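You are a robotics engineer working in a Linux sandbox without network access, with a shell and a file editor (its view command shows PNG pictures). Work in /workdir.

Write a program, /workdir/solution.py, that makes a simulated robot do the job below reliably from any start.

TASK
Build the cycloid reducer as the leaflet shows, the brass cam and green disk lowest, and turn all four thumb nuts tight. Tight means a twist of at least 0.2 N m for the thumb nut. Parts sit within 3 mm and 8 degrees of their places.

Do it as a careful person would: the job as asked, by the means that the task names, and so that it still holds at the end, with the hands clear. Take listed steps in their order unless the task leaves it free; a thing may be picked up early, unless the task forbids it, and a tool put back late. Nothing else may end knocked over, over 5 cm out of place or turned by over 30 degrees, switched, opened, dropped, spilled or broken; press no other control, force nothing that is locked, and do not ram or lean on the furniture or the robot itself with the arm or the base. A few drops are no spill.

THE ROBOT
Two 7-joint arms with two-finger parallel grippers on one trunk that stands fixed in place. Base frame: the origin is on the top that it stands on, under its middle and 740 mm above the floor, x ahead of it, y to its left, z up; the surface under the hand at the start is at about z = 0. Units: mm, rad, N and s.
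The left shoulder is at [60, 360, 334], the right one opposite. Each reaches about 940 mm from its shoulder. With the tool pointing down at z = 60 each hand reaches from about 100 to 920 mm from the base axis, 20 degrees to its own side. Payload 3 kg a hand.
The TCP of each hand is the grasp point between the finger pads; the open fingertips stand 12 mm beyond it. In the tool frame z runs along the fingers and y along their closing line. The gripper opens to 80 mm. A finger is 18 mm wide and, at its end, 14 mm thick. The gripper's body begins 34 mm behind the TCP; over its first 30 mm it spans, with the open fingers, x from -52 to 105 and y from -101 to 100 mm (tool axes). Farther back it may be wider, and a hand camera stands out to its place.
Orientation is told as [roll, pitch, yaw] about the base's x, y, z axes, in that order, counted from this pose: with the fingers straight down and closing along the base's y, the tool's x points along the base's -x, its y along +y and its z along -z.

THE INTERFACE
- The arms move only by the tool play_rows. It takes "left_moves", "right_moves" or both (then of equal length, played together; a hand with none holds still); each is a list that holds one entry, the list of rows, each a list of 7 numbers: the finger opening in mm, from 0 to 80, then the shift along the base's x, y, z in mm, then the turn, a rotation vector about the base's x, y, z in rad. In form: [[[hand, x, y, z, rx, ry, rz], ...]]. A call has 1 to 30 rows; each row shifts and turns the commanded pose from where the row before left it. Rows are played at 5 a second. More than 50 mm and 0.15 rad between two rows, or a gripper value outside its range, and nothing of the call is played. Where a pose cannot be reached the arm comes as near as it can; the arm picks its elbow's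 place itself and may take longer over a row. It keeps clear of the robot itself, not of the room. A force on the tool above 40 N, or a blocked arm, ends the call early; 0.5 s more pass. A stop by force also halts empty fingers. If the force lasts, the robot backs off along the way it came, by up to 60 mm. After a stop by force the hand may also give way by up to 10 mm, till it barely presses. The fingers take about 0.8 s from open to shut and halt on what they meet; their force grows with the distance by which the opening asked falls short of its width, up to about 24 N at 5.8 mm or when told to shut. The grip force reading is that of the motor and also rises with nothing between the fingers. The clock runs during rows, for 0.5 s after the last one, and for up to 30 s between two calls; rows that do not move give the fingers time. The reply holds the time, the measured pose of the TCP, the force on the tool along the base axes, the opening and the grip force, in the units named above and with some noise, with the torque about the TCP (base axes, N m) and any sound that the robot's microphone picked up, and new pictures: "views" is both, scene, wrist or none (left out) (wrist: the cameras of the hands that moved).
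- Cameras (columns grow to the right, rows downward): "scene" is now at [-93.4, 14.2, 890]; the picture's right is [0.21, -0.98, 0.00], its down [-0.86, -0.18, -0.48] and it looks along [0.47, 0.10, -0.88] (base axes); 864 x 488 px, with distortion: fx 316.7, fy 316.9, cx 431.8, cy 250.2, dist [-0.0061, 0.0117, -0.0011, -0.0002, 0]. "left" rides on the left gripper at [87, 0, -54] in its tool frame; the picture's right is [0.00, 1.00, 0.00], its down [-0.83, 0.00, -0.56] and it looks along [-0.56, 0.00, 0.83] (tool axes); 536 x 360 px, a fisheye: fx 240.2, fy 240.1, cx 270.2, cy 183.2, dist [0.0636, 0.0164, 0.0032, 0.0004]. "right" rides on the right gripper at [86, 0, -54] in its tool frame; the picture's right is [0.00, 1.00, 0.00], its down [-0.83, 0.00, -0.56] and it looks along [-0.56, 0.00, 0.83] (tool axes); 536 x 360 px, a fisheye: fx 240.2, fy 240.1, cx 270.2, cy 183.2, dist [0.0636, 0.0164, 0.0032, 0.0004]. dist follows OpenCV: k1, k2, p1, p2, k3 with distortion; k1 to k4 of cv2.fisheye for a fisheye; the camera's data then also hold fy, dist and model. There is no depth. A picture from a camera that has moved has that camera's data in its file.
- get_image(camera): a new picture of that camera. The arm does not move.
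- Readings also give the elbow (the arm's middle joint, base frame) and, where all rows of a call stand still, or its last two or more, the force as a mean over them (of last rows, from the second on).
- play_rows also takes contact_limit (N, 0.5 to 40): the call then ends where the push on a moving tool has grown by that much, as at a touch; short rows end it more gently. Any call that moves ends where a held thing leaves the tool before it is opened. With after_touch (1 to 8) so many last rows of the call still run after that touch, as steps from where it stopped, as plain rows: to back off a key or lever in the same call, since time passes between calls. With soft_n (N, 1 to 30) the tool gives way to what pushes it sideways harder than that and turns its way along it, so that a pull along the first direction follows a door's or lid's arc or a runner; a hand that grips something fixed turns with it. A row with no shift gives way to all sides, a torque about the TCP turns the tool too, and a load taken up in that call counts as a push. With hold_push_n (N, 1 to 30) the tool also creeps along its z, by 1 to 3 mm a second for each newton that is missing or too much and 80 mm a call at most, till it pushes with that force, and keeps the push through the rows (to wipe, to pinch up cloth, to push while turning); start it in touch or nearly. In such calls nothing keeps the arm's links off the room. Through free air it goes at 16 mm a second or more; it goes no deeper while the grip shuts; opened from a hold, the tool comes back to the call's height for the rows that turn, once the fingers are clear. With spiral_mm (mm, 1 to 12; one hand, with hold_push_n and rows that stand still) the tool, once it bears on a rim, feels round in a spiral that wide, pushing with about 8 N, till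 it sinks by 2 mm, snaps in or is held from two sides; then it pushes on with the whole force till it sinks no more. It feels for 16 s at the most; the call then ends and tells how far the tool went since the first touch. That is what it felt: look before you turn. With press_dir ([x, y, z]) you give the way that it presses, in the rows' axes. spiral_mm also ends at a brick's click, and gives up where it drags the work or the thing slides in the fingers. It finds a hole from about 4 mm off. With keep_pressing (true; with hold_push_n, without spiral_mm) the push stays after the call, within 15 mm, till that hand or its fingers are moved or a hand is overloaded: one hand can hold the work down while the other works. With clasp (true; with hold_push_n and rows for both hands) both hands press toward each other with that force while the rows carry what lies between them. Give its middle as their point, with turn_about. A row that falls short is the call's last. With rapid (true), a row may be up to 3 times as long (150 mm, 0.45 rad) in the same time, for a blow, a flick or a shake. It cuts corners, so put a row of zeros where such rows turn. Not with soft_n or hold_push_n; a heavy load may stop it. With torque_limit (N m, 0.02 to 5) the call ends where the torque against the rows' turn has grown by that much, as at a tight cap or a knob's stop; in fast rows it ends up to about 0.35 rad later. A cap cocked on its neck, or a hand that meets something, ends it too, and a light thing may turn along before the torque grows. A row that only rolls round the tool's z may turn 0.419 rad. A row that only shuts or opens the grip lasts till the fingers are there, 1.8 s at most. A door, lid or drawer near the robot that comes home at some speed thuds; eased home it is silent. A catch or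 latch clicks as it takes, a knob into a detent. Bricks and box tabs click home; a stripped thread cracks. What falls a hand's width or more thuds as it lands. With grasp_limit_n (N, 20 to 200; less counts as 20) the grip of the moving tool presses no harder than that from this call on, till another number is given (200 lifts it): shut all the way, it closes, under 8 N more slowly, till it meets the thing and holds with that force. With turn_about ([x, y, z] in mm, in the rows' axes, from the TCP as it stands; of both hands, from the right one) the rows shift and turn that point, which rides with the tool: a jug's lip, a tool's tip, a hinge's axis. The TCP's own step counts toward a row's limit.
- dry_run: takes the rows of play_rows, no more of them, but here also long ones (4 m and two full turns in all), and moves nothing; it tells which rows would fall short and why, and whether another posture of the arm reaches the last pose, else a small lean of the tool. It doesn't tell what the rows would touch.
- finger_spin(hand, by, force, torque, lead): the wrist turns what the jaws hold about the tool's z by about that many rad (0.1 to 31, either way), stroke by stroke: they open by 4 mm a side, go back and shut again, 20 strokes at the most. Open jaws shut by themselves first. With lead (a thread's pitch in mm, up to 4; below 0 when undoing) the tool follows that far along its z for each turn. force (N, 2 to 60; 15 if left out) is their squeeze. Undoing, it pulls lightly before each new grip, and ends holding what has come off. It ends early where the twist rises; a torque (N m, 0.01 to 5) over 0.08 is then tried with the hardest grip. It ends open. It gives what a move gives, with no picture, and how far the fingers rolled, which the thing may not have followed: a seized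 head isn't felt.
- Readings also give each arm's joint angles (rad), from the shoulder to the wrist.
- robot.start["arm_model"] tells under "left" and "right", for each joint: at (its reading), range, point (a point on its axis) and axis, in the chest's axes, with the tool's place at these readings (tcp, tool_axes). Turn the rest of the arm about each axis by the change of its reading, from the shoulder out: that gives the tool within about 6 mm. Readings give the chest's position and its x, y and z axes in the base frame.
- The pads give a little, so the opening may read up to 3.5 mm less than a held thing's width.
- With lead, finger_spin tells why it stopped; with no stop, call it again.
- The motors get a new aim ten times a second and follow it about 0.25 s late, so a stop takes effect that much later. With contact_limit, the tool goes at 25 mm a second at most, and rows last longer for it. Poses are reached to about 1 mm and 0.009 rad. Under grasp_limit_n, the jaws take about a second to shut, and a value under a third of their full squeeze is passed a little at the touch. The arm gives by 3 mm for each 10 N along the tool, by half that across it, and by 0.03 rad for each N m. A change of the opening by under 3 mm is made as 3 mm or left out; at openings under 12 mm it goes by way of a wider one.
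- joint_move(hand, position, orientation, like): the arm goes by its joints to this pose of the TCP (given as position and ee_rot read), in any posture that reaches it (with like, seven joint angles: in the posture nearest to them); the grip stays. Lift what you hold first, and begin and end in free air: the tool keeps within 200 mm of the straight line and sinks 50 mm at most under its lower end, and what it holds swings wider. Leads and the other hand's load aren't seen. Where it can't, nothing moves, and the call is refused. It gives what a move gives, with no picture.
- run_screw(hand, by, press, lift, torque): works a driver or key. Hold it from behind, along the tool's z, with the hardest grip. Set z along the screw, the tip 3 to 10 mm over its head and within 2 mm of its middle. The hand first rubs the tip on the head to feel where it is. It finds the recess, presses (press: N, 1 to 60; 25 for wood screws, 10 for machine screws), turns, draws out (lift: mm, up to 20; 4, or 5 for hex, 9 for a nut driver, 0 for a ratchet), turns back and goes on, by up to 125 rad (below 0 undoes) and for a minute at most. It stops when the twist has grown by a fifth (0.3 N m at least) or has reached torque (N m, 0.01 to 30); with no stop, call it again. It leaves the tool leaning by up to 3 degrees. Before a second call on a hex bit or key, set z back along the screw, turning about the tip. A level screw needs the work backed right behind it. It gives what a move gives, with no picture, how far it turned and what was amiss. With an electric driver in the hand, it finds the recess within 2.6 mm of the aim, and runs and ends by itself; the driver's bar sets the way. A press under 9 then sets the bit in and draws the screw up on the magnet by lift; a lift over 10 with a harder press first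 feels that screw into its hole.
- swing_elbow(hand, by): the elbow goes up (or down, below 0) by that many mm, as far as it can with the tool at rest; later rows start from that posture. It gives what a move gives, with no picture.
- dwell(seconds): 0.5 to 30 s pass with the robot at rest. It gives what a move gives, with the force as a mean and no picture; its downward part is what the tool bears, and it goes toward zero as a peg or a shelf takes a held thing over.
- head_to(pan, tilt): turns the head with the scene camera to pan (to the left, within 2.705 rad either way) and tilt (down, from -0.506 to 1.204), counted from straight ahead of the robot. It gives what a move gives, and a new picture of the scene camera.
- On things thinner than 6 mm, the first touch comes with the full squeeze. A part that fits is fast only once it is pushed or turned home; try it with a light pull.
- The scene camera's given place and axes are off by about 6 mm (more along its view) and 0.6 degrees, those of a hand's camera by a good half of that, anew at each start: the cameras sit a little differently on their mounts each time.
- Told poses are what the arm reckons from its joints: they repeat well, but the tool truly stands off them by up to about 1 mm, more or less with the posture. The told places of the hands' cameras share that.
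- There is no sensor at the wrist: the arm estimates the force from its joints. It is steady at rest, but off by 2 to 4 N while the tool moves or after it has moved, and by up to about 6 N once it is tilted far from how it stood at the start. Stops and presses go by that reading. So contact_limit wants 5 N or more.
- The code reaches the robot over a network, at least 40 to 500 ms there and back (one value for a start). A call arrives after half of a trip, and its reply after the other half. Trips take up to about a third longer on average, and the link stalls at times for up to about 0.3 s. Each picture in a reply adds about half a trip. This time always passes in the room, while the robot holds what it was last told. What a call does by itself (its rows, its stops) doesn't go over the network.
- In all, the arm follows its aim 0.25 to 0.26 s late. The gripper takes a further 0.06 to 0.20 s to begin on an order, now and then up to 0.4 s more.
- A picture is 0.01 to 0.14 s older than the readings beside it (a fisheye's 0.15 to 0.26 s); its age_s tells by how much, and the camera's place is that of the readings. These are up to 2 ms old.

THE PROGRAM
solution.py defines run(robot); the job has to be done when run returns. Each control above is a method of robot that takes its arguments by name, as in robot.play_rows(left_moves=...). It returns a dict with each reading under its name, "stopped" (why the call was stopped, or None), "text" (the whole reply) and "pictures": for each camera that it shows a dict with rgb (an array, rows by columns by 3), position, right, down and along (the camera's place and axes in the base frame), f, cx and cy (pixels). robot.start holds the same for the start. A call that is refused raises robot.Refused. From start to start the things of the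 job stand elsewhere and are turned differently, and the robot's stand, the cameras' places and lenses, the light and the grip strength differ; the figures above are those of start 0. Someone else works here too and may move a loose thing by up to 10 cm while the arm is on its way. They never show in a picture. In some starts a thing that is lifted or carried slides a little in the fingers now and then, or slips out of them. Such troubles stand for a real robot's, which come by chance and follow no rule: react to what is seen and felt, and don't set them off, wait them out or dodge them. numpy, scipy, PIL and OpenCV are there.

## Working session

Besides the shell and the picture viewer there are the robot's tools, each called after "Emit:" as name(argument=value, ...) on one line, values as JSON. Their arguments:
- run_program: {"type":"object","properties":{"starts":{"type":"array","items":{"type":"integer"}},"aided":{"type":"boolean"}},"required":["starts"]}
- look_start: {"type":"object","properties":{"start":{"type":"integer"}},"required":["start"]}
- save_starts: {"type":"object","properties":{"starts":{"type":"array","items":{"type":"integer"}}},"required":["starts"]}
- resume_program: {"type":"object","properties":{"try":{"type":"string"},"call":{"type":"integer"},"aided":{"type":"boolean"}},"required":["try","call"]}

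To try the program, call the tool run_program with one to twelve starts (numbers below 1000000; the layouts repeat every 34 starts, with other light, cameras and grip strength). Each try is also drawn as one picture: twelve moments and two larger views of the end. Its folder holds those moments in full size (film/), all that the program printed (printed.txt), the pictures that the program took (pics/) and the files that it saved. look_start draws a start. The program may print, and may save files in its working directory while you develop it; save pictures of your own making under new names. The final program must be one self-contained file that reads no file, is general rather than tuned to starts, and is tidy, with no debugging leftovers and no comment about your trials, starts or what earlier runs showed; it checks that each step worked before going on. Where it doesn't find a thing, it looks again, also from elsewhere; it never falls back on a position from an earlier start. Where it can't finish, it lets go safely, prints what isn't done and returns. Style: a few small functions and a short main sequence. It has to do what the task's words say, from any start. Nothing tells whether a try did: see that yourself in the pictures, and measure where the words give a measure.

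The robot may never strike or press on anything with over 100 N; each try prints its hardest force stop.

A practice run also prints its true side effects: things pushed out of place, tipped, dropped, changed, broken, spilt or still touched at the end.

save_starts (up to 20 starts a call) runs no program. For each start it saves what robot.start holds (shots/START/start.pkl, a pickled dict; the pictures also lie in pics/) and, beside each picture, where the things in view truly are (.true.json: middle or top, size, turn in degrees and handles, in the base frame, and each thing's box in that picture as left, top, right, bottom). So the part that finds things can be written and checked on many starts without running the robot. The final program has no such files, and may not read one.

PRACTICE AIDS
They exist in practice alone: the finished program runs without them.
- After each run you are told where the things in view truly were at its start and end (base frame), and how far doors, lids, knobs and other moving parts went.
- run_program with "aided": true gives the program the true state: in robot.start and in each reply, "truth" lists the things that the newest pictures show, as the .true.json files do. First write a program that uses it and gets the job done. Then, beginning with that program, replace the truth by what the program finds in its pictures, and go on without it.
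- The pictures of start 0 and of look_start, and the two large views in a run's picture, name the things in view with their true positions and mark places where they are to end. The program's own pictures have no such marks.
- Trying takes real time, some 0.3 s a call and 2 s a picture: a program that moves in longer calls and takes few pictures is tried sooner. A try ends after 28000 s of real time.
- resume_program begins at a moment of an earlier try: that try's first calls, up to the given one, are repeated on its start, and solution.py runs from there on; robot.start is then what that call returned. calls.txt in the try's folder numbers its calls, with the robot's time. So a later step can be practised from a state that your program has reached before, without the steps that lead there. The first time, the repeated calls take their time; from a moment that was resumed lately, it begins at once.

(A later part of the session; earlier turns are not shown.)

Emit:
run_program(starts=[4,5,8,9,11,12,15,16,17,19,21], aided=true)

```text
start 4: the program ran to its end; ended at 173 s after 68 calls; force stops 0; side effects: none; picture: runs/034_start4/film.png
truly, at the start (base frame, mm): ring roller middle [401.0, -164.0, 11.0], turned -122.0 degrees; ring roller middle [417.0, 18.0, 11.0], turned 136.0 degrees; ring roller middle [282.0, -313.0, 11.0], turned 122.0 degrees; ring roller middle [373.0, -363.0, 11.0], turned 125.0 degrees; ring roller middle [491.0, 21.0, 11.0], turned 132.0 degrees; ring roller middle [470.0, -254.0, 11.0], turned -8.0 degrees; ring roller middle [296.0, 221.0, 11.0], turned -121.0 degrees; brass cam middle [88.0, 188.0, 5.0], turned 170.0 degrees; lobed disk middle [390.0, 258.0, 4.0], turned -83.0 degrees; steel cam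 middle [69.0, 64.0, 5.0], turned -5.0 degrees; lobed disk middle [272.0, 575.0, 4.0], turned 154.0 degrees; output flange middle [461.0, 116.0, 25.0], turned -112.0 degrees; ball bearing middle [402.0, -71.0, 6.0], turned -80.0 degrees; spider cover middle [511.0, 451.0, 4.0], turned 163.0 degrees; thumb nut middle [477.0, -65.0, 6.0], turned -166.0 degrees; thumb nut middle [415.0, -288.0, 6.0], turned -147.0 degrees
truly, at the end (base frame, mm): ring roller middle [401.0, -164.0, 11.0], turned -122.0 degrees; ring roller middle [417.0, 18.0, 11.0], turned 136.0 degrees; ring roller middle [282.0, -313.0, 11.0], turned 122.0 degrees; ring roller middle [373.0, -363.0, 11.0], turned 125.0 degrees; ring roller middle [491.0, 21.0, 11.0], turned 132.0 degrees; ring roller middle [470.0, -254.0, 11.0], turned -8.0 degrees; ring roller middle [296.0, 221.0, 11.0], turned -121.0 degrees; ring roller middle [74.0, 18.0, 11.0], turned 40.0 degrees; brass cam middle [88.0, 188.0, 5.0], turned 170.0 degrees; lobed disk middle [390.0, 258.0, 4.0], turned -83.0 degrees; steel cam middle [69.0, 64.0, 5.0], turned -5.0 degrees; lobed disk middle [272.0, 575.0, 4.0], turned 154.0 degrees; output flange middle [461.0, 116.0, 25.0], turned -112.0 degrees; ball bearing middle [402.0, -71.0, 6.0], turned -80.0 degrees; spider cover middle [511.0, 451.0, 4.0], turned 163.0 degrees; thumb nut middle [477.0, -65.0, 6.0], turned -166.0 degrees
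missing after survey {'roller': 1} walls [ 813. -693.] base [309.7 100.2  -0.1]
calls 68 cpu 40

start 5: the program ran to its end; ended at 122 s after 65 calls; force stops 0; side effects: none; picture: runs/034_start5/film.png
truly, at the start (base frame, mm): ring roller middle [113.0, 162.0, 11.0], turned 126.0 degrees; ring roller middle [433.0, 73.0, 11.0], turned 138.0 degrees; ring roller middle [211.0, 205.0, 11.0], turned 137.0 degrees; ring roller middle [173.0, 51.0, 11.0], turned -3.0 degrees; ring roller middle [252.0, 14.0, 11.0], turned 31.0 degrees; ring roller middle [480.0, -187.0, 11.0], turned -176.0 degrees; ring roller middle [520.0, -302.0, 11.0], turned 153.0 degrees; ring roller middle [376.0, -200.0, 11.0], turned -129.0 degrees; brass cam middle [258.0, 372.0, 5.0], turned -164.0 degrees; lobed disk middle [379.0, 331.0, 4.0], turned -14.0 degrees; steel cam middle [199.0, 353.0, 5.0], turned -23.0 degrees; lobed disk middle [249.0, 536.0, 4.0], turned 36.0 degrees; output flange middle [291.0, -337.0, 25.0], turned -84.0 degrees; ball bearing middle [89.0, -198.0, 6.0], turned 24.0 degrees; spider cover middle [469.0, 506.0, 4.0], turned -132.0 degrees; thumb nut middle [417.0, -17.0, 6.0], turned -100.0 degrees
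truly, at the end (base frame, mm): ring roller middle [113.0, 162.0, 11.0], turned 126.0 degrees; ring roller middle [433.0, 73.0, 11.0], turned 138.0 degrees; ring roller middle [211.0, 205.0, 11.0], turned 137.0 degrees; ring roller middle [173.0, 51.0, 11.0], turned -3.0 degrees; ring roller middle [252.0, 14.0, 11.0], turned 31.0 degrees; ring roller middle [480.0, -187.0, 11.0], turned -176.0 degrees; ring roller middle [520.0, -302.0, 11.0], turned 153.0 degrees; ring roller middle [376.0, -200.0, 11.0], turned -129.0 degrees; brass cam middle [258.0, 372.0, 5.0], turned -164.0 degrees; lobed disk middle [379.0, 331.0, 4.0], turned -14.0 degrees; steel cam middle [199.0, 353.0, 5.0], turned -23.0 degrees; lobed disk middle [249.0, 536.0, 4.0], turned 36.0 degrees; output flange middle [291.0, -337.0, 25.0], turned -84.0 degrees; ball bearing middle [89.0, -198.0, 6.0], turned 24.0 degrees; spider cover middle [469.0, 506.0, 4.0], turned -132.0 degrees; thumb nut middle [417.0, -17.0, 6.0], turned -100.0 degrees
missing after survey {} walls [ 810. -623.] base [ 310.3  150.1    0.1]
calls 65 cpu 36

start 8: the program ran to its end; ended at 137 s after 65 calls; force stops 0; side effects: none; picture: runs/034_start8/film.png
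truly, at the start (base frame, mm): ring roller middle [530.0, -245.0, 11.0], turned -122.0 degrees; ring roller middle [217.0, -83.0, 11.0], turned 158.0 degrees; ring roller middle [262.0, -204.0, 17.0], turned 12.0 degrees; ring roller middle [284.0, -530.0, 11.0], turned 103.0 degrees; ring roller middle [513.0, -136.0, 11.0], turned 82.0 degrees; ring roller middle [166.0, -52.0, 11.0], turned -34.0 degrees; ring roller middle [180.0, -371.0, 11.0], turned 104.0 degrees; ring roller middle [408.0, -60.0, 11.0], turned 76.0 degrees; brass cam middle [107.0, 25.0, 5.0], turned 116.0 degrees; lobed disk middle [265.0, 319.0, 4.0], turned -97.0 degrees; steel cam middle [566.0, 235.0, 5.0], turned 18.0 degrees; lobed disk middle [77.0, 178.0, 4.0], turned 89.0 degrees; output flange middle [432.0, -298.0, 25.0], turned -148.0 degrees; ball bearing middle [476.0, -43.0, 6.0], turned -83.0 degrees; spider cover middle [351.0, 147.0, 4.0], turned 121.0 degrees; thumb nut middle [568.0, -306.0, 6.0], turned 33.0 degrees
truly, at the end (base frame, mm): ring roller middle [530.0, -245.0, 11.0], turned -122.0 degrees; ring roller middle [217.0, -83.0, 11.0], turned 158.0 degrees; ring roller middle [262.0, -204.0, 17.0], turned 12.0 degrees; ring roller middle [284.0, -530.0, 11.0], turned 103.0 degrees; ring roller middle [513.0, -136.0, 11.0], turned 82.0 degrees; ring roller middle [166.0, -52.0, 11.0], turned -34.0 degrees; ring roller middle [180.0, -371.0, 11.0], turned 104.0 degrees; ring roller middle [408.0, -60.0, 11.0], turned 76.0 degrees; brass cam middle [107.0, 25.0, 5.0], turned 116.0 degrees; lobed disk middle [265.0, 319.0, 4.0], turned -97.0 degrees; steel cam middle [566.0, 235.0, 5.0], turned 18.0 degrees; lobed disk middle [77.0, 178.0, 4.0], turned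 89.0 degrees; output flange middle [432.0, -298.0, 25.0], turned -148.0 degrees; ball bearing middle [476.0, -43.0, 6.0], turned -83.0 degrees; spider cover middle [351.0, 147.0, 4.0], turned 121.0 degrees; thumb nut middle [568.0, -306.0, 6.0], turned 33.0 degrees
missing after survey {} walls [ 813. -815.] base [309.8 -50.2   0. ]
calls 65 cpu 36

start 9: the program ran to its end; ended at 115 s after 65 calls; force stops 0; side effects: none; picture: runs/034_start9/film.png
truly, at the start (base frame, mm): ring roller middle [147.0, 21.0, 11.0], turned -167.0 degrees; ring roller middle [422.0, 20.0, 11.0], turned -21.0 degrees; ring roller middle [206.0, -65.0, 11.0], turned 119.0 degrees; ring roller middle [436.0, -278.0, 11.0], turned -59.0 degrees; ring roller middle [52.0, -125.0, 11.0], turned 8.0 degrees; ring roller middle [364.0, -348.0, 11.0], turned -136.0 degrees; ring roller middle [195.0, -182.0, 11.0], turned 44.0 degrees; ring roller middle [485.0, -270.0, 11.0], turned -61.0 degrees; brass cam middle [457.0, 71.0, 5.0], turned -113.0 degrees; lobed disk middle [90.0, 176.0, 4.0], turned -76.0 degrees; steel cam middle [269.0, 301.0, 5.0], turned -173.0 degrees; lobed disk middle [358.0, 453.0, 4.0], turned -26.0 degrees; output flange middle [425.0, -139.0, 25.0], turned -53.0 degrees; ball bearing middle [543.0, -422.0, 6.0], turned 141.0 degrees; spider cover middle [433.0, 254.0, 4.0], turned 26.0 degrees; thumb nut middle [253.0, -343.0, 6.0], turned 88.0 degrees
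truly, at the end (base frame, mm): ring roller middle [147.0, 21.0, 11.0], turned -167.0 degrees; ring roller middle [422.0, 20.0, 11.0], turned -21.0 degrees; ring roller middle [206.0, -65.0, 11.0], turned 119.0 degrees; ring roller middle [436.0, -278.0, 11.0], turned -59.0 degrees; ring roller middle [52.0, -125.0, 11.0], turned 8.0 degrees; ring roller middle [364.0, -348.0, 11.0], turned -136.0 degrees; ring roller middle [195.0, -182.0, 11.0], turned 44.0 degrees; ring roller middle [485.0, -270.0, 11.0], turned -61.0 degrees; brass cam middle [457.0, 71.0, 5.0], turned -113.0 degrees; lobed disk middle [90.0, 176.0, 4.0], turned -76.0 degrees; steel cam middle [269.0, 301.0, 5.0], turned -173.0 degrees; lobed disk middle [358.0, 453.0, 4.0], turned -26.0 degrees; output flange middle [425.0, -139.0, 25.0], turned -53.0 degrees; ball bearing middle [543.0, -422.0, 6.0], turned 141.0 degrees; spider cover middle [433.0, 254.0, 4.0], turned 26.0 degrees; thumb nut middle [253.0, -343.0, 6.0], turned 88.0 degrees
missing after survey {} walls [ 810. -719.] base [ 310.    50.2    0.2]
calls 65 cpu 36

start 11: the program ran to its end; ended at 194 s after 86 calls; force stops 0; side effects: none; picture: runs/034_start11/film.png
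truly, at the start (base frame, mm): ring roller middle [265.0, -360.0, 11.0], turned -21.0 degrees; ring roller middle [376.0, -467.0, 11.0], turned -151.0 degrees; ring roller middle [421.0, 21.0, 11.0], turned -77.0 degrees; ring roller middle [580.0, -281.0, 11.0], turned 174.0 degrees; ring roller middle [249.0, 175.0, 11.0], turned -24.0 degrees; ring roller middle [177.0, -174.0, 11.0], turned 7.0 degrees; ring roller middle [414.0, -285.0, 11.0], turned 147.0 degrees; ring roller middle [466.0, -230.0, 11.0], turned 94.0 degrees; brass cam middle [168.0, 37.0, 5.0], turned 154.0 degrees; lobed disk middle [415.0, 425.0, 4.0], turned 165.0 degrees; steel cam middle [507.0, 49.0, 5.0], turned -88.0 degrees; lobed disk middle [199.0, 430.0, 4.0], turned -26.0 degrees; output flange middle [146.0, -40.0, 25.0], turned -2.0 degrees; ball bearing middle [486.0, -25.0, 6.0], turned 123.0 degrees; spider cover middle [418.0, 230.0, 4.0], turned -80.0 degrees; thumb nut middle [406.0, -189.0, 6.0], turned 6.0 degrees
truly, at the end (base frame, mm): ring roller middle [265.0, -360.0, 11.0], turned -21.0 degrees; ring roller middle [376.0, -467.0, 11.0], turned -151.0 degrees; ring roller middle [421.0, 21.0, 11.0], turned -77.0 degrees; ring roller middle [580.0, -281.0, 11.0], turned 174.0 degrees; ring roller middle [249.0, 175.0, 11.0], turned -24.0 degrees; ring roller middle [177.0, -174.0, 11.0], turned 7.0 degrees; ring roller middle [414.0, -285.0, 11.0], turned 147.0 degrees; ring roller middle [466.0, -230.0, 11.0], turned 94.0 degrees; brass cam middle [168.0, 37.0, 5.0], turned 154.0 degrees; lobed disk middle [415.0, 425.0, 4.0], turned 165.0 degrees; steel cam middle [507.0, 49.0, 5.0], turned -88.0 degrees; lobed disk middle [199.0, 430.0, 4.0], turned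 -26.0 degrees; output flange middle [146.0, -40.0, 25.0], turned -2.0 degrees; ball bearing middle [486.0, -25.0, 6.0], turned 123.0 degrees; spider cover middle [418.0, 230.0, 4.0], turned -80.0 degrees; thumb nut middle [406.0, -189.0, 6.0], turned 6.0 degrees
missing after survey {'brass cam': 1} walls [ 810. -719.] base [ 310.1   50.1    0.2]
calls 86 cpu 59

start 12: the program ran to its end; ended at 114 s after 67 calls; force stops 0; side effects: none; picture: runs/034_start12/film.png
truly, at the start (base frame, mm): ring roller middle [400.0, 147.0, 11.0], turned 173.0 degrees; ring roller middle [495.0, 9.0, 11.0], turned 113.0 degrees; ring roller middle [176.0, 14.0, 11.0], turned -162.0 degrees; ring roller middle [273.0, 29.0, 11.0], turned -156.0 degrees; ring roller middle [369.0, -36.0, 11.0], turned 173.0 degrees; ring roller middle [159.0, -64.0, 11.0], turned 32.0 degrees; ring roller middle [366.0, 35.0, 11.0], turned 46.0 degrees; ring roller middle [126.0, 44.0, 11.0], turned 47.0 degrees; brass cam middle [480.0, 114.0, 5.0], turned 22.0 degrees; lobed disk middle [447.0, 521.0, 4.0], turned 93.0 degrees; steel cam middle [470.0, 209.0, 5.0], turned -112.0 degrees; lobed disk middle [250.0, 623.0, 4.0], turned 98.0 degrees; output flange middle [479.0, -104.0, 25.0], turned 129.0 degrees; ball bearing middle [107.0, -161.0, 6.0], turned -15.0 degrees; spider cover middle [445.0, 370.0, 4.0], turned -90.0 degrees; thumb nut middle [424.0, 62.0, 6.0], turned -132.0 degrees
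truly, at the end (base frame, mm): ring roller middle [400.0, 147.0, 11.0], turned 173.0 degrees; ring roller middle [495.0, 9.0, 11.0], turned 113.0 degrees; ring roller middle [176.0, 14.0, 11.0], turned -162.0 degrees; ring roller middle [273.0, 29.0, 11.0], turned -156.0 degrees; ring roller middle [369.0, -36.0, 11.0], turned 173.0 degrees; ring roller middle [159.0, -64.0, 11.0], turned 32.0 degrees; ring roller middle [366.0, 35.0, 11.0], turned 46.0 degrees; ring roller middle [126.0, 44.0, 11.0], turned 47.0 degrees; brass cam middle [480.0, 114.0, 5.0], turned 22.0 degrees; lobed disk middle [447.0, 521.0, 4.0], turned 93.0 degrees; steel cam middle [470.0, 209.0, 5.0], turned -112.0 degrees; lobed disk middle [250.0, 623.0, 4.0], turned 98.0 degrees; output flange middle [479.0, -104.0, 25.0], turned 129.0 degrees; ball bearing middle [107.0, -161.0, 6.0], turned -15.0 degrees; spider cover middle [445.0, 370.0, 4.0], turned -90.0 degrees; thumb nut middle [424.0, 62.0, 6.0], turned -132.0 degrees
missing after survey {} walls [ 807. -614.] base [309.6 149.8  -0.1]
calls 67 cpu 35

start 15: the program ran to its end; ended at 132 s after 65 calls; force stops 0; side effects: none; picture: runs/034_start15/film.png
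truly, at the start (base frame, mm): ring roller middle [158.0, -198.0, 11.0], turned -147.0 degrees; ring roller middle [431.0, -141.0, 11.0], turned -71.0 degrees; ring roller middle [401.0, -80.0, 11.0], turned -161.0 degrees; ring roller middle [367.0, -286.0, 9.0], turned -103.0 degrees; ring roller middle [214.0, -134.0, 11.0], turned 28.0 degrees; ring roller middle [447.0, -361.0, 11.0], turned 108.0 degrees; ring roller middle [460.0, -403.0, 11.0], turned 148.0 degrees; ring roller middle [371.0, -540.0, 11.0], turned -103.0 degrees; brass cam middle [252.0, 340.0, 5.0], turned -130.0 degrees; lobed disk middle [458.0, 48.0, 4.0], turned 135.0 degrees; steel cam middle [187.0, 325.0, 5.0], turned -46.0 degrees; lobed disk middle [298.0, 213.0, 4.0], turned 174.0 degrees; output flange middle [436.0, -247.0, 25.0], turned -144.0 degrees; ball bearing middle [145.0, -92.0, 6.0], turned 144.0 degrees; spider cover middle [485.0, 242.0, 4.0], turned -3.0 degrees; thumb nut middle [157.0, -283.0, 6.0], turned -91.0 degrees
truly, at the end (base frame, mm): ring roller middle [158.0, -198.0, 11.0], turned -147.0 degrees; ring roller middle [431.0, -141.0, 11.0], turned -71.0 degrees; ring roller middle [401.0, -80.0, 11.0], turned -161.0 degrees; ring roller middle [367.0, -286.0, 9.0], turned -103.0 degrees; ring roller middle [214.0, -134.0, 11.0], turned 28.0 degrees; ring roller middle [447.0, -361.0, 11.0], turned 108.0 degrees; ring roller middle [460.0, -403.0, 11.0], turned 148.0 degrees; ring roller middle [371.0, -540.0, 11.0], turned -103.0 degrees; brass cam middle [252.0, 340.0, 5.0], turned -130.0 degrees; lobed disk middle [458.0, 48.0, 4.0], turned 135.0 degrees; steel cam middle [187.0, 325.0, 5.0], turned -46.0 degrees; lobed disk middle [298.0,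 213.0, 4.0], turned 174.0 degrees; output flange middle [436.0, -247.0, 25.0], turned -144.0 degrees; ball bearing middle [145.0, -92.0, 6.0], turned 144.0 degrees; spider cover middle [485.0, 242.0, 4.0], turned -3.0 degrees; thumb nut middle [157.0, -283.0, 6.0], turned -91.0 degrees
missing after survey {} walls [ 816. -822.] base [309.9 -49.8  -0. ]
calls 65 cpu 36

start 16: the program ran to its end; ended at 138 s after 65 calls; force stops 0; side effects: none; picture: runs/034_start16/film.png
truly, at the start (base frame, mm): ring roller middle [388.0, -375.0, 11.0], turned -108.0 degrees; ring roller middle [572.0, -445.0, 11.0], turned 50.0 degrees; ring roller middle [323.0, -180.0, 11.0], turned -33.0 degrees; ring roller middle [258.0, -251.0, 17.0], turned 21.0 degrees; ring roller middle [563.0, -329.0, 11.0], turned -73.0 degrees; ring roller middle [73.0, -155.0, 11.0], turned -28.0 degrees; ring roller middle [209.0, -100.0, 11.0], turned -33.0 degrees; ring roller middle [115.0, -100.0, 11.0], turned 47.0 degrees; brass cam middle [147.0, 229.0, 5.0], turned -40.0 degrees; lobed disk middle [147.0, 29.0, 4.0], turned -70.0 degrees; steel cam middle [420.0, -20.0, 5.0], turned -176.0 degrees; lobed disk middle [251.0, 341.0, 4.0], turned 58.0 degrees; output flange middle [476.0, -142.0, 25.0], turned 52.0 degrees; ball bearing middle [386.0, -480.0, 6.0], turned 175.0 degrees; spider cover middle [475.0, 209.0, 4.0], turned 179.0 degrees; thumb nut middle [631.0, -433.0, 6.0], turned -163.0 degrees
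truly, at the end (base frame, mm): ring roller middle [388.0, -375.0, 11.0], turned -108.0 degrees; ring roller middle [572.0, -445.0, 11.0], turned 50.0 degrees; ring roller middle [323.0, -180.0, 11.0], turned -33.0 degrees; ring roller middle [258.0, -251.0, 17.0], turned 21.0 degrees; ring roller middle [563.0, -329.0, 11.0], turned -73.0 degrees; ring roller middle [73.0, -155.0, 11.0], turned -28.0 degrees; ring roller middle [209.0, -100.0, 11.0], turned -33.0 degrees; ring roller middle [115.0, -100.0, 11.0], turned 47.0 degrees; brass cam middle [147.0, 229.0, 5.0], turned -40.0 degrees; lobed disk middle [147.0, 29.0, 4.0], turned -70.0 degrees; steel cam middle [420.0, -20.0, 5.0], turned -176.0 degrees; lobed disk middle [251.0, 341.0, 4.0], turned 58.0 degrees; output flange middle [476.0, -142.0, 25.0], turned 52.0 degrees; ball bearing middle [386.0, -480.0, 6.0], turned 175.0 degrees; spider cover middle [475.0, 209.0, 4.0], turned 179.0 degrees; thumb nut middle [631.0, -433.0, 6.0], turned -163.0 degrees
missing after survey {} walls [ 810. -822.] base [310.1 -49.7   0.2]
calls 65 cpu 36

start 17: the program ran to its end; ended at 132 s after 65 calls; force stops 0; side effects: none; picture: runs/034_start17/film.png
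truly, at the start (base frame, mm): ring roller middle [321.0, 33.0, 11.0], turned 9.0 degrees; ring roller middle [455.0, 71.0, 11.0], turned 113.0 degrees; ring roller middle [74.0, -63.0, 11.0], turned 127.0 degrees; ring roller middle [329.0, -290.0, 11.0], turned -10.0 degrees; ring roller middle [98.0, 34.0, 11.0], turned -98.0 degrees; ring roller middle [388.0, -311.0, 11.0], turned 165.0 degrees; ring roller middle [304.0, -244.0, 11.0], turned -177.0 degrees; ring roller middle [484.0, -94.0, 11.0], turned -78.0 degrees; brass cam middle [342.0, 449.0, 5.0], turned -32.0 degrees; lobed disk middle [212.0, 310.0, 4.0], turned 55.0 degrees; steel cam middle [491.0, 131.0, 5.0], turned -68.0 degrees; lobed disk middle [251.0, 586.0, 4.0], turned -140.0 degrees; output flange middle [436.0, -27.0, 25.0], turned -86.0 degrees; ball bearing middle [396.0, -115.0, 6.0], turned 87.0 degrees; spider cover middle [509.0, 431.0, 4.0], turned 162.0 degrees; thumb nut middle [288.0, -340.0, 6.0], turned 51.0 degrees
truly, at the end (base frame, mm): ring roller middle [321.0, 33.0, 11.0], turned 9.0 degrees; ring roller middle [455.0, 71.0, 11.0], turned 113.0 degrees; ring roller middle [74.0, -63.0, 11.0], turned 127.0 degrees; ring roller middle [329.0, -290.0, 11.0], turned -10.0 degrees; ring roller middle [98.0, 34.0, 11.0], turned -98.0 degrees; ring roller middle [388.0, -311.0, 11.0], turned 165.0 degrees; ring roller middle [304.0, -244.0, 11.0], turned -177.0 degrees; ring roller middle [484.0, -94.0, 11.0], turned -78.0 degrees; brass cam middle [342.0, 449.0, 5.0], turned -32.0 degrees; lobed disk middle [212.0, 310.0, 4.0], turned 55.0 degrees; steel cam middle [491.0, 131.0, 5.0], turned -68.0 degrees; lobed disk middle [251.0, 586.0, 4.0], turned -140.0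 degrees; output flange middle [436.0, -27.0, 25.0], turned -86.0 degrees; ball bearing middle [396.0, -115.0, 6.0], turned 87.0 degrees; spider cover middle [509.0, 431.0, 4.0], turned 162.0 degrees; thumb nut middle [288.0, -340.0, 6.0], turned 51.0 degrees
missing after survey {} walls [ 813. -623.] base [ 310.4  150.1    0.1]
calls 65 cpu 36

start 19: the program ran to its end; ended at 119 s after 65 calls; force stops 0; side effects: none; picture: runs/034_start19/film.png
truly, at the start (base frame, mm): ring roller middle [369.0, -94.0, 11.0], turned 123.0 degrees; ring roller middle [192.0, 82.0, 11.0], turned -69.0 degrees; ring roller middle [274.0, -366.0, 11.0], turned 24.0 degrees; ring roller middle [464.0, -401.0, 11.0], turned 2.0 degrees; ring roller middle [497.0, 16.0, 11.0], turned -50.0 degrees; ring roller middle [145.0, -70.0, 11.0], turned 37.0 degrees; ring roller middle [473.0, -263.0, 11.0], turned 42.0 degrees; ring roller middle [194.0, -73.0, 11.0], turned -99.0 degrees; brass cam middle [162.0, 221.0, 5.0], turned 155.0 degrees; lobed disk middle [288.0, 254.0, 4.0], turned -47.0 degrees; steel cam middle [190.0, 36.0, 5.0], turned 166.0 degrees; lobed disk middle [250.0, 525.0, 4.0], turned 174.0 degrees; output flange middle [443.0, -73.0, 25.0], turned 176.0 degrees; ball bearing middle [642.0, -380.0, 6.0], turned 8.0 degrees; spider cover middle [464.0, 288.0, 4.0], turned -104.0 degrees; thumb nut middle [93.0, -210.0, 6.0], turned -67.0 degrees
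truly, at the end (base frame, mm): ring roller middle [369.0, -94.0, 11.0], turned 123.0 degrees; ring roller middle [192.0, 82.0, 11.0], turned -69.0 degrees; ring roller middle [274.0, -366.0, 11.0], turned 24.0 degrees; ring roller middle [464.0, -401.0, 11.0], turned 2.0 degrees; ring roller middle [497.0, 16.0, 11.0], turned -50.0 degrees; ring roller middle [145.0, -70.0, 11.0], turned 37.0 degrees; ring roller middle [473.0, -263.0, 11.0], turned 42.0 degrees; ring roller middle [194.0, -73.0, 11.0], turned -99.0 degrees; brass cam middle [162.0, 221.0, 5.0], turned 155.0 degrees; lobed disk middle [288.0, 254.0, 4.0], turned -47.0 degrees; steel cam middle [190.0, 36.0, 5.0], turned 166.0 degrees; lobed disk middle [250.0, 525.0, 4.0], turned 174.0 degrees; output flange middle [443.0, -73.0, 25.0], turned 176.0 degrees; ball bearing middle [642.0, -380.0, 6.0], turned 8.0 degrees; spider cover middle [464.0, 288.0, 4.0], turned -104.0 degrees; thumb nut middle [93.0, -210.0, 6.0], turned -67.0 degrees
missing after survey {} walls [ 813. -722.] base [ 309.1   50.     0.2]
calls 65 cpu 35

start 21: the program ran to its end; ended at 111 s after 65 calls; force stops 0; side effects: none; picture: runs/034_start21/film.png
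truly, at the start (base frame, mm): ring roller middle [436.0, 167.0, 11.0], turned -60.0 degrees; ring roller middle [616.0, -99.0, 11.0], turned 63.0 degrees; ring roller middle [337.0, 31.0, 11.0], turned 167.0 degrees; ring roller middle [513.0, -88.0, 11.0], turned 120.0 degrees; ring roller middle [521.0, 194.0, 11.0], turned -29.0 degrees; ring roller middle [353.0, -302.0, 11.0], turned -161.0 degrees; ring roller middle [369.0, -34.0, 11.0], turned -165.0 degrees; ring roller middle [80.0, -93.0, 11.0], turned -124.0 degrees; brass cam middle [463.0, 225.0, 5.0], turned -35.0 degrees; lobed disk middle [419.0, 550.0, 4.0], turned 44.0 degrees; steel cam middle [227.0, 318.0, 5.0], turned -122.0 degrees; lobed disk middle [207.0, 529.0, 4.0], turned 79.0 degrees; output flange middle [450.0, 92.0, 25.0], turned -97.0 degrees; ball bearing middle [414.0, -113.0, 6.0], turned -114.0 degrees; spider cover middle [452.0, 357.0, 4.0], turned -74.0 degrees; thumb nut middle [247.0, 38.0, 6.0], turned -37.0 degrees
truly, at the end (base frame, mm): ring roller middle [436.0, 167.0, 11.0], turned -60.0 degrees; ring roller middle [616.0, -99.0, 11.0], turned 63.0 degrees; ring roller middle [337.0, 31.0, 11.0], turned 167.0 degrees; ring roller middle [513.0, -88.0, 11.0], turned 120.0 degrees; ring roller middle [521.0, 194.0, 11.0], turned -29.0 degrees; ring roller middle [353.0, -302.0, 11.0], turned -161.0 degrees; ring roller middle [369.0, -34.0, 11.0], turned -165.0 degrees; ring roller middle [80.0, -93.0, 11.0], turned -124.0 degrees; brass cam middle [463.0, 225.0, 5.0], turned -35.0 degrees; lobed disk middle [419.0, 550.0, 4.0], turned 44.0 degrees; steel cam middle [227.0, 318.0, 5.0], turned -122.0 degrees; lobed disk middle [207.0, 529.0, 4.0], turned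 79.0 degrees; output flange middle [450.0, 92.0, 25.0], turned -97.0 degrees; ball bearing middle [414.0, -113.0, 6.0], turned -114.0 degrees; spider cover middle [452.0, 357.0, 4.0], turned -74.0 degrees; thumb nut middle [247.0, 38.0, 6.0], turned -37.0 degrees
missing after survey {} walls [ 813. -614.] base [310.3 149.9  -0. ]
calls 65 cpu 35
```

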